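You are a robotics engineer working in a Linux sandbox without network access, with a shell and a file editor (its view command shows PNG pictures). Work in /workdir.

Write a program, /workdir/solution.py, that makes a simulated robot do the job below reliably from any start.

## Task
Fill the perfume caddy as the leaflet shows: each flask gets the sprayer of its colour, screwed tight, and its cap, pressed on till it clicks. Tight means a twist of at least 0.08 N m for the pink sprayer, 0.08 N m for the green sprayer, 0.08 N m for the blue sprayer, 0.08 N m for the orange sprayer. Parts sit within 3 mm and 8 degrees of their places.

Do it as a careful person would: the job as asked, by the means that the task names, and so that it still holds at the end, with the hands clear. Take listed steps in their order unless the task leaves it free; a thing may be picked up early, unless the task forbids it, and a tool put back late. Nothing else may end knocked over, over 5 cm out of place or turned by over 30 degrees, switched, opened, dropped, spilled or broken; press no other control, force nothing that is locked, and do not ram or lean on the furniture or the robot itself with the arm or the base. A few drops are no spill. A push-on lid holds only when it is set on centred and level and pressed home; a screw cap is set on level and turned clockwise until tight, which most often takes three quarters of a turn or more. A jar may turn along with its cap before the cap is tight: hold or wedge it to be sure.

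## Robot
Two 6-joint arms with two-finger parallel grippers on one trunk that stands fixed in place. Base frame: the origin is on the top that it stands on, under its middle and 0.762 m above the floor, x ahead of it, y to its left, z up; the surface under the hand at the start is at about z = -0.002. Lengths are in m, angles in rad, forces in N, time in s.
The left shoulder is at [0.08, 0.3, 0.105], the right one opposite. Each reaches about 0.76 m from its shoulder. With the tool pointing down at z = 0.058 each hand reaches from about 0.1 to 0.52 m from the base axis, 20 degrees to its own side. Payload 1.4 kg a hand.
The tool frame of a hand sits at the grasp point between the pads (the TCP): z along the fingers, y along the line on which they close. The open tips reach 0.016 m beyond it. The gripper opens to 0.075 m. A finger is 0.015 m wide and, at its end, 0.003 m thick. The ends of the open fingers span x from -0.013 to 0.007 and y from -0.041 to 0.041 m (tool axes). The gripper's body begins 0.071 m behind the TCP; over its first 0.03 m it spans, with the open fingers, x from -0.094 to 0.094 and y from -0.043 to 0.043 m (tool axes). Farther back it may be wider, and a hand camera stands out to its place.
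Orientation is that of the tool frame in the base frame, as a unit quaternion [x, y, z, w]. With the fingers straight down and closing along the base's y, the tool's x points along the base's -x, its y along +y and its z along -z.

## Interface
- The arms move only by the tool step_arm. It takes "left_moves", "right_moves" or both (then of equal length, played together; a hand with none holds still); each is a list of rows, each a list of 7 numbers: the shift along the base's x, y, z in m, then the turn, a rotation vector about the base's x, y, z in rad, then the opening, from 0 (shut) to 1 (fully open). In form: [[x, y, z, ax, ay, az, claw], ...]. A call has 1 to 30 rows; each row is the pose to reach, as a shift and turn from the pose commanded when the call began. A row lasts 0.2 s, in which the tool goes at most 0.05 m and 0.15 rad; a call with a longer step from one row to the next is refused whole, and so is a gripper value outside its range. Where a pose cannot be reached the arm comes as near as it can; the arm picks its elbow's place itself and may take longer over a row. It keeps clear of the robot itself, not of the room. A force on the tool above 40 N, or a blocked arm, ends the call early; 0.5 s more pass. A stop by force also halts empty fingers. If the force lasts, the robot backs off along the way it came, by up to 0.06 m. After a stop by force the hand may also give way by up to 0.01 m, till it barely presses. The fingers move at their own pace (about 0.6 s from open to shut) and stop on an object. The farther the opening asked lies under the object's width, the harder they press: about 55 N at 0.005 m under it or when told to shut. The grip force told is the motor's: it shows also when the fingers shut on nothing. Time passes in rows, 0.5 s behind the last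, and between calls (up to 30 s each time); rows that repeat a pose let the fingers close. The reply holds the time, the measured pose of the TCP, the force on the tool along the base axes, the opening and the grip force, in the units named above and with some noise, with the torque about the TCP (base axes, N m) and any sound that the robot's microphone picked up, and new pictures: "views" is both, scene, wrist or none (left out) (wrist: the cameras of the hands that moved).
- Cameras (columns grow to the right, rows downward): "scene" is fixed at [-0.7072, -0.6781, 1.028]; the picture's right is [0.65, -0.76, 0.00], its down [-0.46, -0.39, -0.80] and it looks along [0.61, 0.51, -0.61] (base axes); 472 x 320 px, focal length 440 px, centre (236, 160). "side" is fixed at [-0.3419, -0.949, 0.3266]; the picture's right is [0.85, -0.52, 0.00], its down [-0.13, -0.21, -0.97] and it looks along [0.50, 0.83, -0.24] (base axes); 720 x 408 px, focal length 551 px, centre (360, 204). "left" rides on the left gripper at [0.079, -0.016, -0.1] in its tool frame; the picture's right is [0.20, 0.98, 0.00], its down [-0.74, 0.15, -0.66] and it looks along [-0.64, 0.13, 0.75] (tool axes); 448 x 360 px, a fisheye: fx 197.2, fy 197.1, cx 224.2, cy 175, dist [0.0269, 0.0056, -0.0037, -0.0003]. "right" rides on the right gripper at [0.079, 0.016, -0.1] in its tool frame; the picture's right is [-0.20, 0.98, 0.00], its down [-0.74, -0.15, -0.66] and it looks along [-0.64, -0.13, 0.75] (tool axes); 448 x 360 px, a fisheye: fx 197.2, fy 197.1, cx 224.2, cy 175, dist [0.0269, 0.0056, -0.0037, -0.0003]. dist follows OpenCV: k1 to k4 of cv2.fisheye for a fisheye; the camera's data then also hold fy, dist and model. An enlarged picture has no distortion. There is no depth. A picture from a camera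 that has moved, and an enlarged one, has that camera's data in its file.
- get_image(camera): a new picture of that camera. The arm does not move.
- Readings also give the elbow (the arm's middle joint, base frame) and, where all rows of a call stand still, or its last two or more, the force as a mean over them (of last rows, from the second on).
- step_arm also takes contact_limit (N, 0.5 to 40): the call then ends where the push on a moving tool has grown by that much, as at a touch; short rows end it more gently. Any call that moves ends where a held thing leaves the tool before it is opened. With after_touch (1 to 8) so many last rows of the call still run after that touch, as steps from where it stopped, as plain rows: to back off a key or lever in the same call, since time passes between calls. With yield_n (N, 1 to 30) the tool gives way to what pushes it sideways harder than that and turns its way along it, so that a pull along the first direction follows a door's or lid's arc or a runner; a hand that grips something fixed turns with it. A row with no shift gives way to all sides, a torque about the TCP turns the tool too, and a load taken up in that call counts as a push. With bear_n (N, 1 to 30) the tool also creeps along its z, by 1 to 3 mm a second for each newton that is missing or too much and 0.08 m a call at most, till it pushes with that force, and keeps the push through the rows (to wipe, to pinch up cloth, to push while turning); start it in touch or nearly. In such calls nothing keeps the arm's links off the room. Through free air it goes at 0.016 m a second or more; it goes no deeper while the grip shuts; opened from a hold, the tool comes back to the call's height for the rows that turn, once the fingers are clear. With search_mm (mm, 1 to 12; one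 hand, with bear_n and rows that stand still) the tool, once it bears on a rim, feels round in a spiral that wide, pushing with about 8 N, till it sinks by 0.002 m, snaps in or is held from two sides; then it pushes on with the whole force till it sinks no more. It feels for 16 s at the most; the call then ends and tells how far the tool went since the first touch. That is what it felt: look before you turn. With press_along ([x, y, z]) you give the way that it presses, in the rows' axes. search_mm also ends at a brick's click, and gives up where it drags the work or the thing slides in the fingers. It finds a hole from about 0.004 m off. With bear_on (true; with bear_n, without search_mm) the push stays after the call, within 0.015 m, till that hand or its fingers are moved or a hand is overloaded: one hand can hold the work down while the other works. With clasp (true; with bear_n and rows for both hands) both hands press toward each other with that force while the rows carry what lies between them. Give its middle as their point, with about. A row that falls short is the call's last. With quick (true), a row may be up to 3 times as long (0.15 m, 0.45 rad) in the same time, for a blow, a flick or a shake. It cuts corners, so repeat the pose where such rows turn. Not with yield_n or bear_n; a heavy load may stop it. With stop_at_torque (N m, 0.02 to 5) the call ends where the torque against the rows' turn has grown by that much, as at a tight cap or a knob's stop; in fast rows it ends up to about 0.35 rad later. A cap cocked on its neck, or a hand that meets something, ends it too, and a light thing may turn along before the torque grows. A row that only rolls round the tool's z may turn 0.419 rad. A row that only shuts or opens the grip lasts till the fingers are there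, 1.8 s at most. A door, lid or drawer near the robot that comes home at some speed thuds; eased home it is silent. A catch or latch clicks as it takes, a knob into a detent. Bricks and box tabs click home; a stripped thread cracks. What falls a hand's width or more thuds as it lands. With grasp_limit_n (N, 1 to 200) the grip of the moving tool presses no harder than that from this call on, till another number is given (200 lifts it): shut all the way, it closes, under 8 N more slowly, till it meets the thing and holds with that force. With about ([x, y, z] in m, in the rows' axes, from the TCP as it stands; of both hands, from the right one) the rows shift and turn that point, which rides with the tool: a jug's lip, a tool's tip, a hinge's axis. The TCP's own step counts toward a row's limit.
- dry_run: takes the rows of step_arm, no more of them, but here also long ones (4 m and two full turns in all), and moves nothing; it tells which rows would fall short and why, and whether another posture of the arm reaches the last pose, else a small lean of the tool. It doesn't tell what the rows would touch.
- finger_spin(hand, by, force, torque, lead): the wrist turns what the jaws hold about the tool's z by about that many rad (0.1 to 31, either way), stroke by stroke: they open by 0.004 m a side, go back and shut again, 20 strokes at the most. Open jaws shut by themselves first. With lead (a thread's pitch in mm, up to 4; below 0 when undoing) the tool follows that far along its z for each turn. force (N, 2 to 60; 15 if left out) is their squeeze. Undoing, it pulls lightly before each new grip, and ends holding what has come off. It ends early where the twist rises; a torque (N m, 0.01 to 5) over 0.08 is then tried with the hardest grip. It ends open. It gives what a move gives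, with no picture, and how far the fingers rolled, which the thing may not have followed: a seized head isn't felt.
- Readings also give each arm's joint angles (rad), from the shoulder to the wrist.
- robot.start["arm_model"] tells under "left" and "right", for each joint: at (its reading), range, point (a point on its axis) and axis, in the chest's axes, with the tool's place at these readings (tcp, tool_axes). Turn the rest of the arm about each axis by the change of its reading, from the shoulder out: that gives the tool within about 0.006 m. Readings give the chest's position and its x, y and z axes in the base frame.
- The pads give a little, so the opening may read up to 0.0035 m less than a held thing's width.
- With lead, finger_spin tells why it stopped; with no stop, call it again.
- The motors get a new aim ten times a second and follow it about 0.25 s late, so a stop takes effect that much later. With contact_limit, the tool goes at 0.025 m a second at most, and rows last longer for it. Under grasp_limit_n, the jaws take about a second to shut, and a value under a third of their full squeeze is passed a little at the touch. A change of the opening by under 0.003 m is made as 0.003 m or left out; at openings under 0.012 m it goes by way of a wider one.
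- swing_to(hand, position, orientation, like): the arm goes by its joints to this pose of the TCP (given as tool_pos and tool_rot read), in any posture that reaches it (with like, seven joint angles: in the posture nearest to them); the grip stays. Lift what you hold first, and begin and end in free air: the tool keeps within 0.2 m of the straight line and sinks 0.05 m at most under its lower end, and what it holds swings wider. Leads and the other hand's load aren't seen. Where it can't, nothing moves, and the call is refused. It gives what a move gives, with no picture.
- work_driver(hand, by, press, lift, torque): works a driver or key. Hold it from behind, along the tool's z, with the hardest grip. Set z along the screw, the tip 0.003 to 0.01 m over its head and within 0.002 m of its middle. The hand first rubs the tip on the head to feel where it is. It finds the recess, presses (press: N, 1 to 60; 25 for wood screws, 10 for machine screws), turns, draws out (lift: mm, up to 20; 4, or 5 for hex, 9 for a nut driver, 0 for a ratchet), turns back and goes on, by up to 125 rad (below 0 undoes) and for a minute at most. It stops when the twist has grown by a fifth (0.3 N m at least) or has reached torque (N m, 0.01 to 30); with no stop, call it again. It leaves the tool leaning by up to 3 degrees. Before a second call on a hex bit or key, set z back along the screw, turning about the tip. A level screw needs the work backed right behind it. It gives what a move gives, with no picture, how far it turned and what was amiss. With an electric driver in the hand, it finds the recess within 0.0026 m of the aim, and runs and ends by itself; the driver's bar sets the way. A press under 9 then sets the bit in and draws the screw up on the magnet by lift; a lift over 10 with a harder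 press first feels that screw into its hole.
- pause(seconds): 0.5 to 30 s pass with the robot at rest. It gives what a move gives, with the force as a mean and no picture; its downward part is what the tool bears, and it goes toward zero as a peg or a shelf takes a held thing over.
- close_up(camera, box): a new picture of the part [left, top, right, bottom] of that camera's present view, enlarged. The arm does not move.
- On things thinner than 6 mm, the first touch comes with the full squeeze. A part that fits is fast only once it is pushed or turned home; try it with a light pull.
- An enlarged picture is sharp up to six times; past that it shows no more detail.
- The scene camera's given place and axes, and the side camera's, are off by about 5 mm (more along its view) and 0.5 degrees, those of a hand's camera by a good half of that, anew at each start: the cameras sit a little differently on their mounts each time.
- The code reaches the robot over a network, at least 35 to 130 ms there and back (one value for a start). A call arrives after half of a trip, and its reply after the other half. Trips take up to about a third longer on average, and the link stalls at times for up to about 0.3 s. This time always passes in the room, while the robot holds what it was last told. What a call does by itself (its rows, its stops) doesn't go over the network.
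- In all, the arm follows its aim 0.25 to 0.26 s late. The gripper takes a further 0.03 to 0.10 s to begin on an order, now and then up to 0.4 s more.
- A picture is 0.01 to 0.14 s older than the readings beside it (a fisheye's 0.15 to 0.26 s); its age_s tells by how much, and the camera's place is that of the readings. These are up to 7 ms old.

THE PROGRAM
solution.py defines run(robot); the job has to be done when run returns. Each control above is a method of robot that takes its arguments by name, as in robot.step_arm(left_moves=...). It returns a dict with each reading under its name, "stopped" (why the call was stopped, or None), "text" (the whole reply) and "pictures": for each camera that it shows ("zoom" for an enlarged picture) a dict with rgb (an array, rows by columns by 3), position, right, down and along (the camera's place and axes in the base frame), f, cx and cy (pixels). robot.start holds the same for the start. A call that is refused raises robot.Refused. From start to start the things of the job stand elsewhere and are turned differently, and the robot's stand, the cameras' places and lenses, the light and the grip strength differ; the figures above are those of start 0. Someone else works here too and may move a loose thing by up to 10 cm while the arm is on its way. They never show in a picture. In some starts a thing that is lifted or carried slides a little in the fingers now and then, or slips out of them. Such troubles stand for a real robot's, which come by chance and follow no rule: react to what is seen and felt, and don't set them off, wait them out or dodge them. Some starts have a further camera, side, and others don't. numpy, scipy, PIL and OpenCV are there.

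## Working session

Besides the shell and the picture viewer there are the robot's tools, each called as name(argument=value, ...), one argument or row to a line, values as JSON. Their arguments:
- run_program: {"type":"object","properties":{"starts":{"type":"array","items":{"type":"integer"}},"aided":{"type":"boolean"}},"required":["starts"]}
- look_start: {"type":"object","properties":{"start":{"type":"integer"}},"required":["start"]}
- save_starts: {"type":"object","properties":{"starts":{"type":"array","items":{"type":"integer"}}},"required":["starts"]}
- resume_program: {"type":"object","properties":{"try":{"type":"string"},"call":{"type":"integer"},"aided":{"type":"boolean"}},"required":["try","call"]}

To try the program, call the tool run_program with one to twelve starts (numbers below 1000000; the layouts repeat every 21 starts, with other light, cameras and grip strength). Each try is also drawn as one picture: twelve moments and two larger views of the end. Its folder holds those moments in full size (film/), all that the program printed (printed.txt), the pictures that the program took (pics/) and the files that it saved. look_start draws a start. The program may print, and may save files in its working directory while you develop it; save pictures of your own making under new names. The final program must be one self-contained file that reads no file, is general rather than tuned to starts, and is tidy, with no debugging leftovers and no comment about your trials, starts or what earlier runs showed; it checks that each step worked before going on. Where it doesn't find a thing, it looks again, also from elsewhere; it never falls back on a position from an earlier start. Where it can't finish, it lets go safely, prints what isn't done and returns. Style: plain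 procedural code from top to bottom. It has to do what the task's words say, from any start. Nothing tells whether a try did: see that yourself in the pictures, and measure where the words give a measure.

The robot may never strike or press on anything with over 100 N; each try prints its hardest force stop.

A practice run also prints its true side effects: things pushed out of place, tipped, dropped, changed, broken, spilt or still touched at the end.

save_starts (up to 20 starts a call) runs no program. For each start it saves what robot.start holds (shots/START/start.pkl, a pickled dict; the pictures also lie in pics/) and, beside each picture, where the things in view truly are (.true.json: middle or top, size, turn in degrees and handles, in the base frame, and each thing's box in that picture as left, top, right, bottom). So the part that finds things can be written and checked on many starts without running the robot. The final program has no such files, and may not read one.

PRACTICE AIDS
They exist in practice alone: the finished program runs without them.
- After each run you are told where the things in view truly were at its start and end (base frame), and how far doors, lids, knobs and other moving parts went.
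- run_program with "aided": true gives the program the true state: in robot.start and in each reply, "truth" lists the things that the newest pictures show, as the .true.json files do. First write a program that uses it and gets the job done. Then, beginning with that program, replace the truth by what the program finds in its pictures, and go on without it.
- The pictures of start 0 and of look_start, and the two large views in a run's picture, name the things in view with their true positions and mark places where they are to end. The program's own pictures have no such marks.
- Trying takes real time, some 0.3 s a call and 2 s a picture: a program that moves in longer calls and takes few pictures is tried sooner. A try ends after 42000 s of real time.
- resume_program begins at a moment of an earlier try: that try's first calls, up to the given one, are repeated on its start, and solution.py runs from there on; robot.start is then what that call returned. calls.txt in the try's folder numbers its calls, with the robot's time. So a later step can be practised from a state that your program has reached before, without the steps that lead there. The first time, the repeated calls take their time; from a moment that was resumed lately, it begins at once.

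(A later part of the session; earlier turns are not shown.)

```bash
cd /workdir && cat src/08_room.py src/09_grips.py
```

```text
# ---------------------------------------------------------------- keeping clear

def finger_balls():
    """Rows of (x, y, z, radius) in mm that fill a finger."""
    balls, z = [], 14.5
    while z > -62:
        back, thickness = [np.interp(z, *np.array(FINGER_SECTIONS)[::-1, [0, k]].T) for k in (1, 2)]
        radius, step = thickness / 2, max(3.2, 0.6 * thickness)
        balls += [(x, radius, z, radius + 0.03 * (16 - z))
                  for x in np.linspace(back + radius, 7 - radius, int((7 - back - thickness) / step) + 2)]
        z -= step
    return np.array(balls)


FINGER_BALLS = finger_balls() * MM
PALM_BALLS = MM * np.vstack([np.c_[box(np.linspace(-80, 0, 6), np.linspace(-35, 35, 5), (-77,)), np.full(30, 13)],
                             [(-44, 0, z, 35) for z in (-105, -130, -155, -180)], [(-78, 0, -100, 23)]])


def hand_balls(arm, width):
    camera = np.linspace((87, -17 * arm.side, -110, 21), (0, -17 * arm.side, -135, 14), 6) * MM
    return np.vstack([PALM_BALLS, camera, *[(FINGER_BALLS + (0, width / 2, 0, 0)) * (1, side, 1, 1) for side in (-1, 1)]])


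def part_balls(part, pose):
    """Balls that fill a part, with the part at this pose."""
    balls = []
    for piece in part.solids[:3]:
        low, high = piece.corners[:, 2].min(), piece.corners[:, 2].max()
        radius = norm(piece.corners[:, :2]).max()
        ball = min(radius, 5 * MM, (high - low) / 2)
        heights = np.linspace(low + ball, high - ball, int((high - low) / (6 * MM)) + 1)
        points = lathe(*[(radius - ball, z) for z in heights], sides=8 if radius > ball else 1)
        balls.append(np.c_[to_world(pose, points), np.full(len(points), ball)])
    return np.vstack(balls)


def limb_balls(arm, q):
    """Middles and radii of balls along the wrist, the forearm and the upper arm."""
    shoulder, elbow, end, wrist, link = arm_points(q)
    middles = np.concatenate([np.linspace(wrist + 0.063 * link[..., 0], wrist, 3), [(wrist + end) / 2 + 0.035 * link[..., 0]],
                              np.linspace(end, elbow, 8), np.linspace(elbow, shoulder, 7), [shoulder - 0.03 * Z]])
    return to_world(arm.base, np.moveaxis(middles, 0, -2)), np.repeat([0.04, 0.042, 0.048], [4, 8, 8])


def arm_balls(arm, q, balls):
    """Middles and radii of the balls of a whole arm, given those that ride with its tool."""
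    poses = forward(arm.base, q)
    limbs, radii = limb_balls(arm, q)
    riding = balls[:, :3] @ np.swapaxes(poses[..., :3, :3], -1, -2) + poses[..., None, :3, 3]
    return np.concatenate([riding, limbs], -2), np.r_[balls[:, 3], radii]


def room_around(world, points, radii, bodies, enough=0.02):
    """How far balls are from the table, the clutter and the bodies, up to `enough`."""
    local = to_local(world.board.pose, points)
    room = np.minimum(local[:, 2] - TABLE_TOP * MM, norm(points[:, :2]) - 0.07) - radii
    cells = np.round((local - SPACE_LOW) / CELL).astype(int)
    inside = np.flatnonzero(((cells >= 0) & (cells < world.room.shape)).all(1))
    room[inside] = np.minimum(room[inside], world.room[tuple(cells[inside].T)] - radii[inside])
    lows, highs = [np.ascontiguousarray(local.T + way * (radii + enough)) for way in (-1, 1)]
    least, most = lows.min(1), highs.max(1)
    for body in bodies:
        pose = invert(world.board.pose) @ body.pose
        for pieces in [body.solids] if body.radius < 0.1 else [[piece] for piece in body.solids if piece.radius > 0.024]:
            corners = to_world(pose, np.vstack([piece.corners for piece in pieces]))
            low, high = corners.min(0), corners.max(0)
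            if (least < high).all() and (most > low).all():
                near = np.flatnonzero(((lows < high[:, None]) & (highs > low[:, None])).all(0))
                apart = distance(Record(pose=pose, solids=pieces), local[near]) - radii[near]
                room[near] = np.minimum(room[near], apart)
    return np.minimum(room, enough)


def riding_balls(arm):
    balls = hand_balls(arm, max(arm.width, arm.opening))
    return np.vstack([balls, part_balls(arm.held, arm.grip)]) if arm.held else balls


def ease(q):
    """How far the arm is from an awkward posture: stretched, drawn over its base, or with the hand high or upturned."""
    pose, wrist = forward(np.eye(4), q), arm_points(q)[3]
    out = dot(wrist, turn(Z, q[:, 0])[..., 0])
    return np.min([0.2 * (q[:, 2] - 0.4), out - 0.06, 0.17 - pose[:, 2, 3], -0.1 * pose[:, 2, 2]], 0)


def clearance(world, arm, q, balls, bodies, other=None):
    """For each row of joint angles, how far the arm stays from the things, itself and the other arm."""
    room = np.full(len(q), -0.05)
    possible = joint_room(arm, q) > -0.1
    if possible.any():
        middles, radii = arm_balls(arm, q[possible], balls)
        around = room_around(world, middles.reshape(-1, 3), np.tile(radii, len(middles)), bodies).reshape(-1, len(radii))
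        if other:
            centres, sizes = arm_balls(other, joints(other), riding_balls(other))
            for size in np.unique(np.ceil(sizes / 0.012)):
                alike = np.ceil(sizes / 0.012) == size
                apart, _ = cKDTree(centres[alike]).query(middles, distance_upper_bound=0.1 + sizes[alike].max())
                around = np.minimum(around, apart - radii - sizes[alike].max() - 0.025)
        outer = np.r_[0:len(PALM_BALLS) + 6, len(balls) - 1:len(balls) + 3]
        own = norm(middles[:, outer, None] - middles[:, None, -7:]) - radii[outer, None] - radii[-7:]
        room[possible] = np.min([around.min(1), own.min((1, 2)), ease(q[possible])], 0)
    return room


def span(change):
    """About how far a change of the joint angles moves the hand."""
    return norm(change * [0.35, 0.35, 0.35, 0.25, 0.18, 0.13])


def plan_path(world, arm, goal):
    """Joint angles to pass through on a clear way to the goal, or None.

    Two random trees grow from the ends till they meet, and the way found is pulled taut. The margin
    that is kept widens from what the ends have, so that the hand can leave and enter tight places.
    """
    ends = np.array([joints(arm), goal])
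    around = riding_balls(arm), others_than(world, arm.held), arm.other
    at_ends = clearance(world, arm, ends, *around) - 1.5 * MM
    low, high = JOINT_LOW + arm.calibration[OFFSETS] + 0.06, JOINT_HIGH + arm.calibration[OFFSETS] - 0.06

    def clear_stretch(start, end):
        q = np.linspace(start, end, int(span(end - start) / 0.008) + 2)[1:]
        needed = np.minimum(margin, (at_ends + 10 * margin * span(q[:, None] - ends)).min(1))
        count = np.cumprod(clearance(world, arm, q, *around) >= needed).sum()
        return q[:count], count == len(q)

    def taut(way):
        path = way[:1]
        while len(way) > 1:
            way = way[next(k for k in range(len(way))[::-1] if k == 1 or clear_stretch(way[0], way[k])[1]):]
            path.append(way[0])
        for k in 16 * list(range(1, len(path) - 1)):
            before, after = path[k - 1], path[k + 1]
            nearer = path[k] + (before + (after - before) * RANDOM.uniform() - path[k]) * RANDOM.uniform(0, 1, 6) ** 2
            if span(nearer - [before, after]).sum() < span(path[k] - [before, after]).sum() \
                    and clear_stretch(before, nearer)[1] and clear_stretch(nearer, after)[1]:
                path[k] = nearer
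        return path

    for margin in (0.019, 0.012, 0.006):
        trees = [[[ends[0]]], [[ends[1]]]]
        for tried in range(200):
            aim = ends[0] + (goal - ends[0]) * np.clip(RANDOM.uniform(-0.5, 1.5) + RANDOM.normal(0, 0.2, 6), 0, 1)
            aim = np.clip(aim + RANDOM.normal(0, 0.15 + tried / 400, 6) - 0.2 * np.eye(6)[1], low, high) if tried else goal
            for tree in trees if tried % 2 == 0 else trees[::-1]:
                branch = min(tree, key=lambda each: span(each[-1] - aim))
                stretch, whole = clear_stretch(branch[-1], aim)
                aim = stretch[-1 if whole else len(stretch) * 2 // 3] if len(stretch) else branch[-1]
                tree.append(branch + [aim])
            if whole:
                return taut(taut(trees[0][-1] + trees[1][-1][-2::-1]))[1:]
    return None


# ---------------------------------------------------------------- choosing grips

HOPELESS, DETOUR = -100.0, -14.0
FINGER_GAP = 5 * MM
PITCHES = np.arange(-80, 81, 5) * DEG

# Where a part can be held: lowest, best and highest place on its axis, its width there (mm), a penalty.
HOLDS = dict(flask=[(4, 10, 19, 28, 0)],
             sprayer=[(-3, 0, 5, 21.8, 0), (15, 17, 20, 13, 4), (-51, -25, -17, 3.2, 4)],
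             cap=[(-2, 3, 11, 25.1, 0)],
             funnel=[(12, 13.5, 15.5, 6.1, 0), (-12, -10.5, -9, 32, 3)],
             dropper=[(0, 2.5, 4, 17, 0), (14, 18, 23, 13.2, 4)])
# Height of a part's origin over the caddy when it is in place, and how far it goes in (mm).
SEATED = dict(flask=12, sprayer=50.5, cap=67.2, funnel=18, dropper=5.3)
ENTRY = dict(flask=22, sprayer=49.5, cap=14, funnel=7, dropper=21.2)


def bearer(world, part):
    """What the part goes into or onto."""
    kind = dict(sprayer="flask", cap="sprayer").get(part.kind)
    return next((each for each in world.parts if (each.kind, each.colour) == (kind, part.colour)), world.caddy)


def seat(world, part):
    """Where the leaflet wants the part."""
    x, y = (POCKETS[part.colour], 0) if part.colour else BOSS if part.kind == "funnel" else HOLE
    if getattr(bearer(world, part), "seated", False):
        x, y, _ = to_local(world.caddy.pose, bearer(world, part).pose[:3, 3]) / MM
    return world.caddy.pose @ frame(np.array([x, y, SEATED[part.kind]]) * MM)


def spun(part, poses, spin):
    """The poses turned about the part's axis, as far as its shape allows."""
    return poses @ frame(rotation=turn(Z, spin - wrap(spin, np.pi / 2) * (part.kind == "flask")))


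def gripping(poses, height, depth, lean, skew):
    """Tool poses that close along y of the part's poses, with the fingertips `depth` past its axis."""
    across = poses[..., :3, 1]
    ahead = unit(np.cross(across, Z))
    axes = np.stack([ahead, across, np.cross(ahead, across)], -1) @ turn(X, skew) @ turn(Y, lean) @ DOWN
    point = poses[..., :3, 3] + poses[..., :3, 2] * np.expand_dims(height, -1)
    return frame(point, axes) @ frame(np.multiply.outer(depth - 16 * MM, Z) - MM * X)


def pitch_in_hand(tools, poses):
    return np.arctan2(dot(tools[..., :3, 0], poses[..., :3, 2]), -dot(tools[..., :3, 2], poses[..., :3, 2]))


def stroke_worth(world, arm, part, tools, ways, width):
    """How easily the open hand gets to the tool poses from the ends of the ways, and back."""
    q = inverse(arm.base, shifted(tools, 2 * MM * Z + ways * np.linspace(0, 1, 9)[:, None, None] ** 1.3))
    spare = joint_room(arm, q).min(0)
    rooms = np.zeros(q.shape[:2]) + np.where((spare > 0.06) & (tools[:, 2, 2] < -0.3), 20, -40 + 10 * spare)
    balls, others = hand_balls(arm, width + 2 * FINGER_GAP), others_than(world, part)
    for k in range(len(q)):
        hopeful = rooms.min(0) > -4
        rooms[k, hopeful] = clearance(world, arm, q[k, hopeful], balls, others) / MM
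    room = rooms.min(0)
    return (1.5 * np.minimum(room - 2, 0) + 0.6 * np.minimum(room - 7, 0) + 0.15 * np.minimum(rooms[-1] - 16, 0)
            - 3 * ramp(spare, 0.3, 0.05) - 3 * np.arccos(np.clip(-tools[:, 2, 2], -1, 1)) ** 2)


def seating(world, arm, part, grips, width):
    """For each pose of the part in the hand: the worth of the best way to seat it, and its spin."""
    spins = np.arange(0, 360, 90 if part.kind == "flask" else 10 if len(grips) > 1 else 3) * DEG
    tools = spun(part, seat(world, part), spins) @ invert(grips)[:, None]
    worth = stroke_worth(world, arm, part, tools.reshape(-1, 4, 4), (ENTRY[part.kind] + 10) * MM * Z, width)
    worth = worth.reshape(len(grips), -1)
    return worth.max(1), spins[worth.argmax(1)]


def seating_by_pitch(world, arm, part, hold):
    _, height, _, width, _ = np.multiply(hold, MM)
    worth, _ = seating(world, arm, part, invert(gripping(np.eye(4), height, 6 * MM, PITCHES, 0)), width)
    return ndimage.minimum_filter1d(worth, 3) / 4 + 3 * worth / 4 + HOPELESS * (width < 5 * MM)


def best_pick(world, arm, part, hold):
    """The best way for the arm to take the part by this hold."""
    lowest, best, highest, width, _ = np.multiply(hold, MM)
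    onward, others, load = seating_by_pitch(world, arm, part, hold), others_than(world, part), part_balls(part, part.pose)
    wider = Record(pose=part.pose, solids=[piece for piece in part.solids if np.ptp(piece.corners[:, 1]) > width + 2 * MM])
    pads = hand_balls(arm, width)
    pads = pads[norm(pads[:, :3]) < 0.06]
    loose = not (part.kind == "sprayer" and part.pose[2, 2] > 0.9)

    def stroke(height, depth, spin, lean, skew, slant, length):
        poses = spun(part, part.pose, spin)
        return gripping(poses, height, depth, lean, skew), -gripping(poses, 0, 0, slant, skew)[..., :3, 2] * length[..., None]

    def worth(height, depth, spin, lean, skew, slant, length):
        tools, ways = stroke(height, depth, spin, lean, skew, slant, length)
        total = (np.maximum(np.interp(pitch_in_hand(tools, part.pose), PITCHES, onward, HOPELESS, HOPELESS), DETOUR)
                 - 2 * ((height - best) / (highest - lowest)) ** 2 - 0.5 * (6 - depth / MM) - 14 * np.abs(skew)
                 - 4 * slant ** 2 - 12 * tools[:, 2, 1] ** 2 + 30 * (length - 0.075) - hold[-1] + HOPELESS * (np.abs(tools[:, 2, 1]) > 0.65))
        good = total > HOPELESS
        total[good] += stroke_worth(world, arm, part, tools[good], ways[good], width)
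        good = total > max(total.max() - 25, HOPELESS)
        if good.any():
            moved = load[:, :3] + ways[good, None] * np.linspace(0, 1, 9)[:, None, None, None]
            room = room_around(world, moved.reshape(-1, 3), np.resize(load[:, 3], moved.size // 3), others)
            room = room.reshape(moved.shape[:3]).min(2) / MM
            total[good] += 2 * loose * (room.min(0) - room[0]) + 0.2 * np.minimum(room[-1] - 14, 0)
            if wider.solids:
                points = pads[:, :3] @ np.swapaxes(tools[good, :3, :3], 1, 2) + tools[good, None, :3, 3]
                total[good] += 2 * np.minimum((distance(wider, points) - pads[:, 3]).min(1) / MM - 2, 0)
        return np.where(good, total, total - 25)

    values, total = search(worth, (lowest, highest), (3.5 * MM, 6 * MM), (-3.5, 3.5), (-1.1, 1.1),
                           np.multiply((-0.45, 0.45), loose and part.kind != "flask"), np.multiply((-0.9, 0.9), loose),
                           (0.035 if loose else 0.055, 0.075))
    pose, way = stroke(*values)
    return Record(arm=arm, tool=pose, way=way, width=width, worth=total, values=values)


def choose_pick(world, part):
    """The best way to take the part; lesser holds are weighed only where they could win."""
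    best = Record(worth=HOPELESS)
    for hold in HOLDS[part.kind]:
        for arm in world.arms:
            if best.worth < -hold[-1] - 3 and norm(part.pose[:3, 3] - arm.base[:3, 3]) < 0.66:
                best = max(best, best_pick(world, arm, part, hold), key=lambda pick: pick.worth)
    return best


def choose_stopover(world, arm):
    """A free place on the board for the held part, turned so that it can be taken to its seat from there."""
    part, hold = arm.held, HOLDS[arm.held.kind][0]
    posture = turn(Y, 0 if part.upright else np.pi / 2)
    load, others = part_balls(part, np.eye(4)), others_than(world, part)
    level = BOARD_TOP * MM - (part.corners @ posture.T)[:, 2].min()
    first = heading(to_local(frame(rotation=arm.grip[:3, :3]), Y)) - np.pi / 2

    def lying(x, y, yaw):
        return world.board.pose @ frame(np.stack([x, y, 0 * x + level], -1), turn(Z, yaw) @ posture)

    def laid(poses, roll):
        return spun(part, poses, first + roll - 0.7 * wrap(roll, np.pi) * (not part.upright))

    def worth(x, y, yaw, roll, flip, lean):
        poses = lying(x, y, yaw)
        tools = gripping(spun(part, poses, np.pi * flip.round()), hold[1] * MM, 6 * MM, lean, 0 * lean)
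        total = np.interp(pitch_in_hand(tools, poses), PITCHES, onward, HOPELESS, HOPELESS)
        for user, uses, width in ((taker, tools, hold[3] * MM), (arm, laid(poses, roll) @ invert(arm.grip), arm.width)):
            good = total > -35
            total[~good] += HOPELESS
            total[good] += stroke_worth(world, user, part, uses[good], 0.04 * Z, width)
        points = load[:, :3] @ np.swapaxes(poses[good, :3, :3], 1, 2) + poses[good, None, :3, 3]
        points[..., 2] = world.board.pose[2, 3] + (BOARD_TOP + 20) * MM
        if good.any():
            room = room_around(world, points.reshape(-1, 3), np.zeros(points.size // 3), others)
            total[good] += room.reshape(len(points), -1).min(1) / MM - 20
        return total

    options = []
    for taker in world.arms:
        onward = seating_by_pitch(world, taker, part, hold)
        options.append(search(worth, (-0.46, 0.28), (-0.06, 0.07), (-3.5, 3.5), (-1.57, 4.71), (0, 1), (-0.9, 0.9), count=12000))
    values, total = max(options, key=lambda option: option[1])
    return Record(pose=laid(lying(*values[:3]), values[3]), worth=total)
```

```bash
cd /workdir && cat src/10_looking.py
```

```text
# ---------------------------------------------------------------- moving and looking

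# Tool poses high over the table for the first survey: x, y, z (m), look and lean (degrees).
SURVEY = dict(
    right=[(0.27, -0.30, 0.15, 0, 0), (0.22, -0.41, 0.15, -5, 0), (0.28, -0.46, 0.17, -60, -10),
           (0.36, -0.42, 0.15, -115, 20), (0.39, -0.44, 0.16, -10, -8), (0.37, -0.42, 0.15, 75, 10),
           (0.22, -0.43, 0.15, 65, 20), (0.30, -0.29, 0.15, 95, 25), (0.30, -0.13, 0.14, 135, 5),
           (0.26, -0.03, 0.17, 60, -10), (0.265, -0.04, 0.14, -35, 18), (0.24, -0.16, 0.17, 0, -8),
           (0.29, -0.20, 0.14, -80, -15), (0.28, -0.27, 0.13, 30, 8)],
    left=[(0.27, 0.30, 0.15, 0, 0), (0.21, 0.28, 0.15, 40, 0), (0.33, 0.28, 0.15, 100, 20),
          (0.34, 0.32, 0.17, -15, -8), (0.32, 0.30, 0.15, -95, 25), (0.22, 0.24, 0.15, -70, 0),
          (0.30, 0.12, 0.14, -135, 5), (0.27, -0.04, 0.16, -90, -15), (0.26, -0.07, 0.17, -45, -22),
          (0.26, 0.04, 0.135, 30, 18), (0.28, 0.14, 0.14, 65, -15), (0.24, 0.16, 0.15, -5, 0)])
ALIKE = 0.33
BOARD_CREEP = np.array([MM, MM, 0, 0, 0, 0.1 * DEG])


class Setback(Exception):
    """A step that didn't work out, and may be tried anew."""


def survey_joints(arm):
    rows = np.array(SURVEY[arm.name])
    return inverse(arm.base, tool_pose(rows[:, :3], rows[:, 3] * DEG, rows[:, 4] * DEG))


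def parking_joints(arm):
    return inverse(arm.base, tool_pose([0.2, 0.38 * arm.side, 0.15], 0.5 * arm.side))


def straight(arm, pose, pace=0.4, **options):
    return follow(arm, inverse(arm.base, line(tool(arm), pose)), pace, **options)


def set_opening(arm, opening, **options):
    send(arm, [arm.command], opening, **options)


def go(world, arm, goal):
    """Moves to these joint angles by a clear way."""
    path = plan_path(world, arm, goal)
    if path is None:
        raise Setback(f"no clear way for the {arm.name} arm")
    for q in path:
        stopped = follow(arm, q, 0.7 if arm.held else 1.0)
        if stopped:
            raise Setback(f"the {arm.name} arm stopped on its way: {stopped}")


def park(world, arm):
    if span(joints(arm) - parking_joints(arm)) > 0.03:
        go(world, arm, parking_joints(arm))


def scenery(world, *parts):
    """Everything but the given parts that may hide something from a camera."""
    return others_than(world, *parts) + [body for arm in world.arms for body in hand_bodies(tool(arm), arm.width)]


def survey(robot):
    """Looks over the table with both hands, calibrates the arms and finds the things."""
    left, right = arms = [make_arm(robot, name) for name in ("left", "right")]
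    left.other, right.other, stops = right, left, []
    for arm in arms:
        straight(arm, tool_pose([0.25, 0.3 * arm.side, 0.15]), 1.0)
    for arm in (right, left):
        for q in survey_joints(arm):
            follow(arm, q)
            stops.append(make_stop(arm, overview(arm)))
        follow(arm, parking_joints(arm))
    matches, wide = match_stops(stops), [stop.views[0] for stop in stops]
    align_stops(stops, matches)
    rig, _ = find_rig(wide)
    adopt(align_to_rig(stops, rig, (8 * MM, 5 * MM, 3 * MM), matches))
    parts = [make_part(kind, colour) for kind in ("flask", "sprayer", "cap") for colour in COLOURS]
    world = Record(arms=arms, rig=rig, board=make_body("board", board_solids(), rig.pose), chest=find_chest(wide, rig)[0],
                   shunned=make_body("shunned", shunned_solids(), rig.pose),
                   caddy=make_body("caddy", caddy_solids(), rig.pose), parts=parts + [make_part("funnel"), make_part("dropper")])
    for arm in arms:
        learn_light(arm, wide, rig)
        arm.doubt[BASE, BASE] += np.diag(BOARD_CREEP ** 2)
    space, views = paint_space(wide, world), [view for stop in stops for view in stop.views]
    for part in world.parts:
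        part.guesses = [fit.pose for fit in sightings(world, part, views, space) if fit.likeness > ALIKE - 0.08]
        part.pose = part.guesses.pop(0) if part.guesses else None
    note_clutter(world, space)
    return world


def resting_view(arm):
    """The wide picture, once the arm has come to rest."""
    send(arm, [arm.command])
    return wide_view(arm)


def overview(arm):
    return [resting_view(arm), zoom_view(arm, [100, 8, 230, 160]), zoom_view(arm, [218, 8, 348, 160])]


def take_bearings(world, arm, views):
    """Trims the arm's calibration on the rig for this posture, and notes parts that have gone."""
    stop = make_stop(arm, views)
    align_to_rig([stop], world.rig, (4 * MM, 2.5 * MM), others=scenery(world, world.board, world.caddy))
    arm.slack = stop.slack
    carry_along(arm)
    eye = stop.pose[:3, 3]
    for part in world.parts:
        if part.pose is not None and norm(part.pose[:3, 3] - eye) < 0.35:
            points = to_world(part.pose, (part.core.corners + part.core.middle) / 2)
            if in_picture(views[0], points).all() and not hidden(points, eye, scenery(world, part), 2 * MM).any():
                bare = look_up(painted(views[0], "ground"), project(views[0], points)).mean() > 0.8
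                part.missed = part.missed + 1 if bare else 0
    return views


def look(world, arm, points):
    """An enlarged picture of the points."""
    return take_bearings(world, arm, [view for view in (resting_view(arm), view_of(arm, points)) if view])[-1]


def viewpoint(world, arm, points, blocking, unlike=(), steep=0.65, nearest=0.16):
    """Joint angles from which the arm's camera sees the points, along none of the `unlike` lines."""
    middle, here, balls, others = points.mean(0), joints(arm), riding_balls(arm), others_than(world, arm.held)

    def aimed(facing, lean, skew, apart, up, aside):
        target = arm.mount[:3, 3] + unit(np.stack([up, aside, 1 + 0 * up], -1)) * apart[..., None]
        return frame(middle, turn(Z, facing) @ turn(X, skew) @ turn(Y, lean) @ DOWN) @ frame(-target)

    def worth(*values):
        poses = aimed(*values)
        q, eyes = inverse(arm.base, poses), (poses @ arm.mount)[:, :3, 3]
        lowest = (poses @ frame([(0, 0, 0.016), (-0.095, 0, -0.048)])[:, None])[..., 2, 3].min(0) - world.board.pose[2, 3]
        total = (HOPELESS - 20 * values[3] - 3 * span(q - here) - 6 * np.abs(unit(eyes - middle)[:, 2] - steep)
                 - 10 * ramp(lowest, 0.052, 0.02))
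        for sight in unlike:
            total -= 12 * np.maximum(np.abs(unit(eyes - middle) @ unit(sight)) - 0.5, 0)
        good = joint_room(arm, q) > 0.08
        total[good] += np.minimum(clearance(world, arm, q[good], balls, others, arm.other) / MM - 17, 0) - HOPELESS
        total[good] -= 14 * np.mean([hidden(eyes[good], point, blocking, 2 * MM) for point in points], 0)
        return total

    values, _ = search(worth, (-3.1, 3.1), (-1.1, 0.7), (-0.6, 0.6), (nearest, 0.34), (-0.45, -0.05), (-0.3, 0.3))
    q = inverse(arm.base, aimed(*values))
    if clearance(world, arm, q[None], balls, others, arm.other)[0] < 8 * MM:
        raise Setback(f"no place for the {arm.name} arm to look from")
    return q


def spine(part):
    """A few points along the part's axis."""
    return to_world(part.pose, np.outer(np.linspace(part.corners[:, 2].min(), part.corners[:, 2].max(), 7)[1:-1], Z))


def surroundings(part, margin):
    return (to_world(part.pose, part.corners)[::3, None] + box(*[(-margin, margin)] * 3)).reshape(-1, 3)


def nearest_arm(world, point):
    return min(world.arms, key=lambda arm: norm(arm.base[:3, 3] - point))


def find_mouth(cap, views, others):
    """Turns a cap end over end if the views speak for its bore being at the other end."""
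    poses, evidence = [cap.pose, cap.pose @ frame(0.4 * MM * Z, turn(Y, np.pi))], []
    for pose in poses:
        bore = make_body("bore", cap.solids[1:], pose)
        facing = [view for view in views if unit(pose[:3, 3] - view.pose[:3, 3]) @ pose[:3, 2] > 0.4]
        support = refine(bore, facing, np.repeat([0.4 * MM, 0.03], 3), (2 * MM,), others)
        evidence.append(support - 0.3 if support else 0)
    cap.pose = poses[np.argmax(evidence)]
    return evidence


def inspect(world, part):
    """Looks from two sides or more at where the part is thought to be, and tells whether it is there."""
    arm, others, part.views = nearest_arm(world, part.pose[:3, 3]), others_than(world, part), []
    park(world, arm.other)

    def look_from_elsewhere(unlike):
        go(world, arm, viewpoint(world, arm, spine(part), others, unlike))
        part.views.append(look(world, arm, surroundings(part, 14 * MM)))

    look_from_elsewhere([])
    for _ in range(2):
        look_from_elsewhere([view.pose[:3, 3] - part.pose[:3, 3] for view in part.views])
        _, poses = likely_poses(world, part, part.views, to_world(part.pose, part.core.middle))
        fit = fit_part(part, [part.pose] + poses, part.views, others)
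        moved, part.pose, part.likeness, part.missed = norm(spine(fit) - spine(part)).max(), fit.pose, fit.likeness, 0
        if fit.likeness < ALIKE - 0.1 or fit.likeness > ALIKE + 0.1 and moved < 8 * MM:
            break
    if part.kind == "cap" and part.likeness > ALIKE:
        if abs(part.pose[2, 2]) < 0.7:
            look_from_elsewhere([Z, np.cross(Z, part.pose[:3, 2])])
            refine(part, part.views, np.repeat([2 * MM, 0.1], 3), others=others)
        find_mouth(part, part.views, others)
    return part.likeness > ALIKE


def try_guesses(world, part, guesses):
    """Inspects the guessed poses in turn till the part is found."""
    for part.pose in guesses:
        try:
            if inspect(world, part):
                return True
        except Setback as setback:
            print(setback)
    part.pose = None
    return False


def guesses_from(world, part, stops):
    space = paint_space([views[0] for views in stops], world)
    return [fit.pose for fit in sightings(world, part, sum(stops, []), space) if fit.likeness > ALIKE - 0.08]


def locate(world, part):
    """Finds the part: where it was thought to be, else around there, else anywhere on the table."""
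    stops, guesses, part.guesses = [], part.guesses, []
    if part.pose is not None:
        around = part.pose[:3, 3] * (1, 1, 0) + box((-0.06, 0, 0.06), (-0.06, 0, 0.06), (world.board.pose[2, 3] - 0.015,))
        if try_guesses(world, part, [part.pose] + guesses):
            return
        arm = nearest_arm(world, around[4])
        for _ in range(4):
            sights = [views[0].pose[:3, 3] - around[4] for views in stops]
            go(world, arm, viewpoint(world, arm, around, others_than(world), sights, 0.8, 0.27))
            stops.append(take_bearings(world, arm, [resting_view(arm), view_of(arm, 2 * around - around[4])]))
        if try_guesses(world, part, guesses_from(world, part, stops)[:2]):
            return
    for arm in world.arms:
        park(world, arm.other)
        places = survey_joints(arm)
        for q in places[clearance(world, arm, places, riding_balls(arm), others_than(world), arm.other) > 0.012]:
            go(world, arm, q)
            stops.append(take_bearings(world, arm, overview(arm)))
    if not try_guesses(world, part, guesses_from(world, part, stops)):
        raise Setback(f"the {part.name} is nowhere to be seen")
```

```bash
cd /workdir && cat src/11_handling.py; cat dev/harness.py; cat tools/b.sh
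```

```text
# ---------------------------------------------------------------- handling the parts

SQUEEZE, SCREWING_SQUEEZE, HARDEST_PRESS = 25, 32, 34
THREAD_PITCH, SCREWED_DOWN, TIGHT_TWIST = 2.4 * MM, 6 * MM, 0.16


def home_in(arm, goal, tolerance=0.8 * MM):
    """Takes out what the joints' friction has left of the way to the goal."""
    for _ in range(3):
        miss = difference(goal, tool(arm))
        if norm(miss[:3] * (1, 1, 0.5)) > tolerance:
            send(arm, [nudged(arm.command, 0.7 * np.clip(miss, -3 * MM, 3 * MM))])


def centred(grip):
    """A pose in the hand as the closing pads leave it: with its axis midway between them."""
    axis = grip[:3, 2]
    return frame(grip[:3, 3] * (1, 0, 1), rot(np.cross(axis, unit(axis * (1, 0, 1)))) @ grip[:3, :3])


def holds_on(arm):
    return max(arm.hold_width - 4.5 * MM, 0.8 * MM) < arm.width < arm.hold_width + 2.5 * MM


def take(world, part):
    """Grips the part and lifts it. Returns the arm that holds it."""
    pick = choose_pick(world, part)
    if pick.worth < -60:
        raise Setback(f"no way to take the {part.name}")
    arm, grip = pick.arm, invert(pick.tool) @ part.pose
    park(world, arm.other)
    set_opening(arm, pick.width + 2 * FINGER_GAP)
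    go(world, arm, inverse(arm.base, shifted(pick.tool, pick.way)))
    part.views = [look(world, arm, surroundings(part, 5 * MM))]
    support = refine(part, part.views, np.array([1, 1, 0.3, 3, 3, 8]) * MM, (3 * MM, 2 * MM), scenery(world, part))
    if 0 < support < 0.2:
        raise Setback(f"the {part.name} is no longer where it was")
    goal = part.pose @ invert(grip)
    arm.way_out, arm.hold_width = shifted(goal, pick.way), pick.width
    if straight(arm, shifted(goal, pick.way * 0.3), 0.3) or straight(arm, shifted(goal, MM * Z), 0.2):
        raise Setback(f"the hand met something on its way to the {part.name}")
    if norm(difference(tool(arm), goal)[:3]) > 6 * MM:
        raise Setback(f"the hand didn't get to the {part.name}")
    home_in(arm, goal)
    send(arm, [arm.command] * 3, 0, grasp_limit_n=SQUEEZE)
    if not holds_on(arm):
        raise Setback(f"the fingers didn't close on the {part.name} as planned")
    part.upright, part.seated = part.pose[2, 2] > 0.8 and part.kind != "sprayer", False
    arm.held, arm.grip = part, centred(invert(tool(arm)) @ part.pose)
    if withdraw(arm) or not holds_on(arm):
        raise Setback(f"the {part.name} didn't come up with the hand")
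    return arm


def withdraw(arm):
    """Leaves a tight place by the way that the hand came."""
    way_out, arm.way_out = arm.way_out, None
    return way_out is not None and straight(arm, way_out, 0.3)


def let_go(arm):
    set_opening(arm, max(arm.hold_width, arm.width) + 2 * FINGER_GAP)
    arm.held = None
    withdraw(arm)


def check_grip(world, arm, around, witness=False):
    """Measures how the held part sits in the hand, with the other hand's camera too if need be."""
    part = arm.held
    points = np.vstack([surroundings(part, 8 * MM), around])
    part.views = [look(world, arm, points)]
    if witness:
        watched = to_world(part.pose, np.outer(part.corners[:, 2].min() + np.array([-0.02, 0, 0.015, 0.03]), Z))
        sight = part.views[0].pose[:3, 3] - watched[1]
        go(world, arm.other, viewpoint(world, arm.other, watched, scenery(world, part, bearer(world, part)), [sight], 0.35))
        part.views.append(look(world, arm.other, points))
    refine(part, part.views, np.array([1.5, 1.5, 1.5, 50, 50, 50]) * MM, (5 * MM, 3 * MM, 2 * MM), scenery(world, part))
    arm.grip = invert(tool(arm)) @ part.pose


def put_down(world, arm):
    """Lays the held part where it is easier to take."""
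    park(world, arm.other)
    target = choose_stopover(world, arm).pose
    go(world, arm, inverse(arm.base, shifted(target @ invert(arm.grip), 0.04 * Z)))
    check_grip(world, arm, [target[:3, 3]])
    arm.way_out = tool(arm)
    straight(arm, shifted(target @ invert(arm.grip), 0.01 * Z), 0.3)
    straight(arm, target @ invert(arm.grip), 0.15)
    let_go(arm)


def lower(arm, goal, heights):
    """Lowers the hand through the heights over the goal, feeling around where it is held up."""
    drift, angles = np.zeros(3), np.arange(0, 19, 0.8)
    circles = turn(Z, angles)[:, 0] * np.interp(angles, (0, 12, 16, 18.4), (1, 2.8, 2.8, 0))[:, None] * MM
    for height in heights:
        allowed = max(height + 3 * MM, 2 * MM)
        stopped = straight(arm, shifted(goal, height * Z - drift), 0.15)
        if not stopped and difference(tool(arm), goal)[2] > allowed:
            stopped = follow(arm, inverse(arm.base, shifted(goal, circles + (height - 2 * MM) * Z)), 0.06)
        miss = difference(tool(arm), goal)[:3]
        if stopped or miss[2] > allowed:
            return False
        drift = np.clip(drift + 0.3 * miss * (1, 1, 0), -MM, MM)
    return True


def set_in(world, arm):
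    """Brings the held part to its seat and lets go of it there, unless it sits badly in the hand."""
    part, base, entry = arm.held, bearer(world, arm.held), ENTRY[arm.held.kind] * MM
    for attempt in range(4):
        (worth,), (spin,) = seating(world, arm, part, arm.grip[None], arm.hold_width)
        if worth < DETOUR - 4:
            break
        park(world, arm.other)
        target = spun(part, seat(world, part), spin)
        go(world, arm, inverse(arm.base, shifted(target, (entry + 12 * MM) * Z) @ invert(arm.grip)))
        check_grip(world, arm, surroundings(placed(part, target), 6 * MM), part.kind == "sprayer" or attempt > 0)
        if part.pose[2, 2] < np.cos(5 * DEG):
            continue
        refine(base, part.views, np.array([0.5, 0.5, 0.01, 0.01, 0.01, 2]) * MM, (2.5 * MM,), scenery(world, base))
        spin = heading(to_local(frame(rotation=seat(world, part)[:3, :3]), part.pose[:3, 0]))
        goal = spun(part, seat(world, part), spin) @ invert(arm.grip)
        arm.way_out = shifted(goal, (entry + 12 * MM) * Z)
        straight(arm, shifted(goal, (entry + 5 * MM) * Z), 0.15)
        home_in(arm, shifted(goal, (entry + 4 * MM) * Z))
        if lower(arm, goal, [*np.arange(entry - 6 * MM, 3 * MM, -9 * MM), -2 * MM]):
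            arm.way_out = shifted(goal, 0.03 * Z)
            let_go(arm)
            return True
        if withdraw(arm) or not holds_on(arm):
            raise Setback(f"the {part.name} left the hand over its seat")
    return False


def in_place(world, part):
    miss = to_local(seat(world, part), part.pose[:3, 3])
    low, high = (-8 * MM, 5 * MM) if part.kind == "sprayer" else (-3 * MM, 2 * MM)
    return norm(miss[:2]) < 2.4 * MM and low < miss[2] < high and part.pose[2, 2] > np.cos(6 * DEG)


def bring(world, part):
    """Takes the part to its seat, by way of the board where it has to be gripped anew."""
    for _ in range(5):
        locate(world, part)
        part.seated = in_place(world, part)
        if part.seated:
            return
        for other in world.parts:
            if other.missed > 1 and other.pose is not None:
                locate(world, other)
        arm = take(world, part)
        if not set_in(world, arm):
            put_down(world, arm)
    raise Setback(f"the {part.name} didn't get into its place")


def twist(arm):
    """The torque in N m with which the wrist turns clockwise, beyond its own friction."""
    return (inverse(arm.given_base, arm.command) - arm.q - 2 * JOINT_LAG)[5] * JOINT_STIFFNESS[5]


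def screw(world, sprayer):
    """Turns the sprayer clockwise by its collar, stroke by stroke, till it is tight."""
    arm, others = nearest_arm(world, sprayer.pose[:3, 3]), others_than(world, sprayer)
    arm.hold_width, facings = HOLDS["sprayer"][0][3] * MM, np.arange(170, -170, -5) * DEG
    top, lowest = sprayer.pose[:3, 3] + 12 * MM * Z, seat(world, sprayer)[2, 3] - SCREWED_DOWN + 12 * MM
    q = inverse(arm.base, tool_pose(top, facings))
    free = (clearance(world, arm, q, hand_balls(arm, 0.031), others) > 4 * MM) & (joint_room(arm, q) > 0.12)
    stretches = ndimage.label(free)[0]
    facings = facings[free & (stretches == np.bincount(stretches, free).argmax())]
    if len(facings) < 12:
        raise Setback(f"no room to turn the {sprayer.name}")
    park(world, arm.other)
    set_opening(arm, arm.hold_width + 2 * FINGER_GAP)
    go(world, arm, inverse(arm.base, tool_pose(top + 0.035 * Z, facings[0])))
    sprayer.views = [look(world, arm, surroundings(sprayer, 5 * MM))]
    refine(sprayer, sprayer.views, np.array([1, 1, 0.3, 5, 5, 1]) * MM, (3 * MM, 2 * MM), scenery(world, sprayer))
    top, turned, tight = np.r_[sprayer.pose[:2, 3], top[2]], 0.0, False
    while not tight and turned < 24:
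        straight(arm, tool_pose(top, facings[0]), 0.3)
        arm.way_out = shifted(tool(arm), 0.035 * Z)
        send(arm, [arm.command] * 2, 0, grasp_limit_n=SCREWING_SQUEEZE)
        follow(arm, inverse(arm.base, tool_pose(top - 3 * MM * Z, facings[:-6])), 1.2, stop_at_torque=TIGHT_TWIST)
        for facing in np.maximum(heading(-tool(arm)[:3, 0]) - np.arange(1, 5) * 8 * DEG, facings[-1] - 0.04):
            if not tight:
                follow(arm, inverse(arm.base, tool_pose(top - 2 * MM * Z, facing)))
                tight = twist(arm) > TIGHT_TWIST and arm.torque[2] > TIGHT_TWIST
        facing = heading(-tool(arm)[:3, 0])
        turned += facings[0] - facing
        top[2] = max(top[2] - THREAD_PITCH * (facings[0] - facing) / (2 * np.pi), lowest)
        set_opening(arm, arm.hold_width + 2 * FINGER_GAP)
        arm.way_out = shifted(tool(arm), 0.035 * Z)
        if not tight:
            follow(arm, inverse(arm.base, tool_pose(top, facings[facings > facing][::-1])), 1.2)
    withdraw(arm)
    locate(world, sprayer)
    if not tight or to_local(seat(world, sprayer), sprayer.pose[:3, 3])[2] > 1.2 * MM - SCREWED_DOWN:
        raise Setback(f"the {sprayer.name} isn't screwed down tight")
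    sprayer.fast = True


def press(world, cap):
    """Presses on the cap with shut fingertips, harder and harder, till it clicks."""
    arm, top = nearest_arm(world, cap.pose[:3, 3]), to_world(cap.pose, 14 * MM * Z)
    tools = tool_pose(top, np.arange(-180, 180, 10) * DEG) @ frame(np.array([-2, 0, -16]) * MM)
    worth = stroke_worth(world, arm, cap, tools, 0.02 * Z, 0) - 3 * span(inverse(arm.base, tools) - joints(arm))
    goal = tools[worth.argmax()]
    park(world, arm.other)
    set_opening(arm, 3 * MM)
    go(world, arm, inverse(arm.base, shifted(goal, 0.02 * Z)))
    look(world, arm, surroundings(cap, 0.02))
    arm.way_out = tool(arm)
    straight(arm, shifted(goal, 4 * MM * Z), 0.2)
    home_in(arm, shifted(goal, 3 * MM * Z))
    for force in np.linspace(6, HARDEST_PRESS, 8):
        stopped = follow(arm, pressing(arm, inverse(arm.base, goal), -force * Z, top), 0.2)
        if stopped or "snap" in arm.text or "click" in arm.text:
            break
    cap.fast = "snap" in arm.text or "click" in arm.text
    follow(arm, inverse(arm.base, goal), 0.5)
    withdraw(arm)
    if not cap.fast:
        raise Setback(f"the {cap.name} didn't click")


def recover(world):
    """Gets both hands empty and out of tight places after a setback."""
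    for arm in world.arms:
        if arm.held and holds_on(arm):
            withdraw(arm)
            put_down(world, arm)
        elif arm.opening < MM:
            let_go(arm)
        withdraw(arm)


def finished(part):
    return part.seated and (part.fast or part.kind not in ("sprayer", "cap"))


def work_on(world, part):
    for _ in range(5):
        try:
            recover(world)
            bring(world, part)
            if part.kind == "sprayer":
                screw(world, part)
            if part.kind == "cap":
                press(world, part)
            return
        except Setback as setback:
            print(f"Trying again: {setback}.")


def fill_caddy(world):
    for part in world.parts:
        base = bearer(world, part)
        if not finished(part) and (base is world.caddy or finished(base)):
            work_on(world, part)
    recover(world)
    for arm in world.arms:
        park(world, arm)


def run(robot):
    world = survey(robot)
    fill_caddy(world)
    left = [part.name for part in world.parts if not finished(part)]
    print("Not done: " + ", ".join(left) if left else "The caddy is filled.")


# ================================================================ DEV HARNESS
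import pickle, os, time, traceback, functools, sys
np.set_printoptions(suppress=True, precision=1, linewidth=200)
class Abort(BaseException): pass
H = Record(part=None, setbacks=0, most=8, calls=0, truth={}, time=0, depth=0, world=None, n=0, out=open('log.txt', 'w'), last=None, start=int(os.getcwd().split('start')[-1].split('_')[0]) if 'start' in os.getcwd() else -1)
def say(*a):
    H.out.write('%4d %6.1f %s%s\n' % (H.calls, H.time, ' ' * H.depth, ' '.join(str(x) for x in a))); H.out.flush()
class Spy:
    def __init__(s, r): s.r = r; s.start = r.start; s.Refused = r.Refused; s.note(r.start)
    def note(s, rep):
        H.time = rep.get('time', H.time)
        for t in rep.get('truth', []):
            if 'tilt' not in t or 'centre' not in t or 'yaw' not in t or 'nail' in t['name']: continue
            w = t['name'].split(); n = (w[0] + ' ' + w[-1]) if w[0] in COLOURS else 'funnel' if 'funnel' in w else t['name']; old = H.truth.get(n); H.truth[n] = dict(t, call=H.calls)
            if old and H.world and n != H.part and (norm(np.subtract(old['centre'], t['centre'])) > .0025 or abs(old['tilt'] - t['tilt']) > 8): say('MOVED', n, 'since', old['call'], rig(np.array(old['centre']) - H.world.bias), 'tilt', old['tilt'], '->', true(n))
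            elif old and not H.world and norm(np.subtract(old['centre'], t['centre'])) > .004: say('MOVED in survey', n, old['centre'], t['centre'])
    def __getattr__(s, n):
        def f(**k):
            if H.calls > 2600 or H.time > 3600: raise Abort('too long')
            H.calls += 1; rep = getattr(s.r, n)(**k); s.note(rep); H.last = rep if 'left_width' in rep or 'right_width' in rep else H.last or {}
            extra = [l for l in rep['text'].split('\n') if l.strip() and not l.startswith(('time', 'left_', 'right_', 'chest', 'truth')) and 'joints allow' not in l]
            if n not in ('get_image', 'close_up') and (rep['stopped'] or extra or n != 'step_arm'): say('!!', n, rep['stopped'], ' / '.join(extra)[:500])
            return rep
        return f
def rig(p): return to_local(H.world.board.pose, p) * 1000
def where(pose): return '%s tilt %.1f head %.0f' % (rig(pose[:3, 3]), np.arccos(np.clip(pose[2, 2], -1, 1)) / DEG, heading(pose[:3, 2 if pose[2, 2] < .99 else 0] @ H.world.board.pose[:3, :3]) / DEG)
def true(name):
    t = H.truth.get(name)
    if not t: return ''
    return 'TRUE@%d %s tilt %s yaw %s' % (t['call'], rig(np.array(t['centre']) - H.world.bias), t['tilt'], t['yaw'])
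def mid(p):
    c = to_world(p.pose, (p.corners.min(0) + p.corners.max(0)) / 2); return 'mid %s' % rig(c)
def overlay(v, bodies, others=()):
    im = np.ascontiguousarray((255 * (v.rgb[..., ::-1] / 255.) ** .75).astype(np.uint8))
    for b in bodies:
        for u in project(v, outline(v, b, others).points): cv2.circle(im, tuple((u * 8).round().astype(int).tolist()), 7, (0, 255, 255), -1, cv2.LINE_AA, 3)
    return im
def snap(tag, views, bodies=(), others=()):
    ims = [overlay(v, bodies, others) for v in views]; h = 400
    cv2.imwrite('v%04d_%s.jpg' % (H.calls, tag.replace(' ', '_')), np.hstack([cv2.resize(i, (int(i.shape[1] * h / i.shape[0]), h), interpolation=cv2.INTER_AREA) for i in ims]))
class Packer(pickle.Pickler):
    def persistent_id(s, o): return 'robot' if isinstance(o, Spy) else None
def dump(name, obj):
    with open(name, 'wb') as f: Packer(f).dump(obj)
def undump(name, robot=None):
    u = pickle.Unpickler(open(name, 'rb')); u.persistent_load = lambda _: robot; return u.load()
def checkpoint(world, tag):
    keep = [getattr(p, 'views', None) for p in world.parts]
    for p in world.parts: p.views = []
    dump('c%04d.pkl' % H.calls, world); say('CHECKPOINT', tag)
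    for p, v in zip(world.parts, keep): p.views = v
def restore(robot, name, call):
    H.world = undump('/workdir/runs/%s/c%04d.pkl' % (name, call), robot); H.calls = call; return H.world
def watch(name, after=None, before=None):
    if name not in globals(): return
    f = globals()[name]
    @functools.wraps(f)
    def g(*a, **k):
        if before: before(*a, **k)
        H.depth += 1
        try: r = f(*a, **k)
        except Setback as e:
            if not getattr(e, 'told', 0): say('SETBACK in', name, ':', e); e.told = 1
            raise
        finally: H.depth -= 1
        if after: after(r, *a, **k)
        return r
    globals()[name] = g
def d6(e): return '%s%s' % (e[:3] * 1000, e[3:] / DEG)
def _survey(w, robot):
    H.world = w; t = H.truth.get('perfume caddy')
    w.bias = np.array(t['centre']) + [0, 0, .0105] - w.caddy.pose[:3, 3] if t else np.zeros(3)
    say('survey: bias', w.bias * 1000, 'rig', w.rig.pose[:3, 3] * 1000)
    for p in w.parts: say(' ', p.name, p.pose is not None and where(p.pose) + ' ' + mid(p), true(p.name))
watch('survey', _survey)
def _align(c, stops, *a, **k): H.support = '%.2f/%d' % (c.support, c.samples)
watch('align_to_rig', _align)
def _prelook(w, arm, *a): H.cam = forward(nudged(arm.given_base, arm.belief[BASE]), arm.driven + joint_error(arm.driven, arm.belief))
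watch('look', lambda v, w, arm, *a: say('look', arm.name, 'trim', d6(difference(tool(arm), H.cam)), H.support), _prelook)
def _inspect(r, w, p):
    H.part = None
    say('inspect', p.name, r, '%.2f' % p.likeness, where(p.pose), mid(p), true(p.name)); snap('insp ' + p.name, p.views, [p], others_than(w, p))
watch('inspect', _inspect)
watch('choose_pick', lambda k, w, p: k.worth > HOPELESS and say('pick', k.arm.name, 'worth %.0f w%.0f h%.0f d%.0f lean %.0f skew %.0f slant %.0f pitch %.0f' % (k.worth, k.width * 1e3, *k.values[:2] * 1e3, *k.values[3:6] / DEG, pitch_in_hand(k.tool, p.pose) / DEG)))
def grip_text(arm): return 'w %.1f grip %s pitch %.1f side %.1f' % (arm.width * 1e3, arm.grip[:3, 3] * 1e3, pitch_in_hand(np.eye(4), arm.grip) / DEG, arm.grip[1, 2] / DEG)
def _take(arm, w, p): say('took', p.name, grip_text(arm))
watch('take', _take, lambda w, p: setattr(H, 'part', p.name))
def _refine(r, b, views, spread, *a, **k):
    if sys._getframe(2).f_code.co_name in ('take', 'screw', 'set_in'):
        say('refine', sys._getframe(2).f_code.co_name, b.name, '%.2f' % r, d6(difference(b.pose, H.before)))
        if sys._getframe(2).f_code.co_name == 'take': snap('hover ' + b.name, views, [b], scenery(H.world, b))
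watch('refine', _refine, lambda b, *a, **k: setattr(H, 'before', b.pose))
watch('find_mouth', lambda r, *a: say('mouth', np.array(r) * 100))
watch('twist', lambda r, arm: r > .07 and say('twist %.2f %.2f' % (r, arm.torque[2]), 'facing %.0f' % (heading(-tool(arm)[:3, 0]) / DEG)))
watch('pressing', None, lambda arm, q, f, p: f[2] < 0 and say('press', f[2], 'F', arm.force, d6(difference(tool(arm), forward(arm.base, q)))))
watch('lower', lambda r, arm, goal, h: say('lower', r, d6(difference(tool(arm), goal))))
watch('choose_stopover', lambda r, *a: say('stopover %.0f' % r.worth, where(r.pose)))
for _n in ('screw', 'press', 'bring', 'recover', 'locate', 'set_in', 'put_down'): watch(_n)
watch('work_on', lambda r, w, p: say('DONE' if finished(p) else 'FAILED', p.name), lambda w, p: checkpoint(w, p.name))
def _grip(r, w, arm, *a):
    p = arm.held; say('check_grip', grip_text(arm), 'like %.2f' % likeness(p, p.views, scenery(w, p)), mid(p), true(p.name)); snap('grip ' + p.name, p.views, [p, w.caddy], scenery(w, p, w.caddy))
watch('check_grip', _grip)
watch('home_in', lambda r, arm, goal, *a: say('home_in', d6(difference(tool(arm), goal))))
watch('straight', lambda r, arm, goal, *a, **k: H.world and say('straight', arm.name[0], rig(goal[:3, 3]), 'miss', d6(difference(tool(arm), goal)), 'F', arm.force, 'w %.1f' % (arm.width * 1e3)))
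def _t(*a): H.t0 = time.process_time()
watch('plan_path', lambda r, w, arm, g: (r is None or len(r) > 1) and say('path', arm.name, r and len(r), '%.1fs' % (time.process_time() - H.t0)), _t)

_print = print
def print(*a):
    say('PRINT', *a); H.setbacks += 'Trying again' in str(a[0])
    if H.setbacks > H.most: raise Abort('setbacks')
def verdict():
    w = H.world; c = H.truth.get('perfume caddy'); n = open('log.txt').read()
    _print('setbacks', n.count('Trying again'), 'unfinished', [p.name for p in w.parts if not finished(p)])
_run = run
def run(robot):
    try: _run(Spy(robot))
    except Abort as e: say('ABORT', e); _print('ABORT', e)
    except Exception as e: say('CRASH', repr(e), [(f.name, f.lineno) for f in traceback.extract_tb(e.__traceback__) if f.name != 'g']); _print('CRASH', repr(e))
    checkpoint(H.world, 'end'); verdict()
#!/bin/bash
cd /workdir; cat src/*.py dev/harness.py "$@" > solution.py; python3 -m pyflakes solution.py 2>/dev/null | head; python3 -c "compile(open('solution.py').read(),'s','exec')"
```

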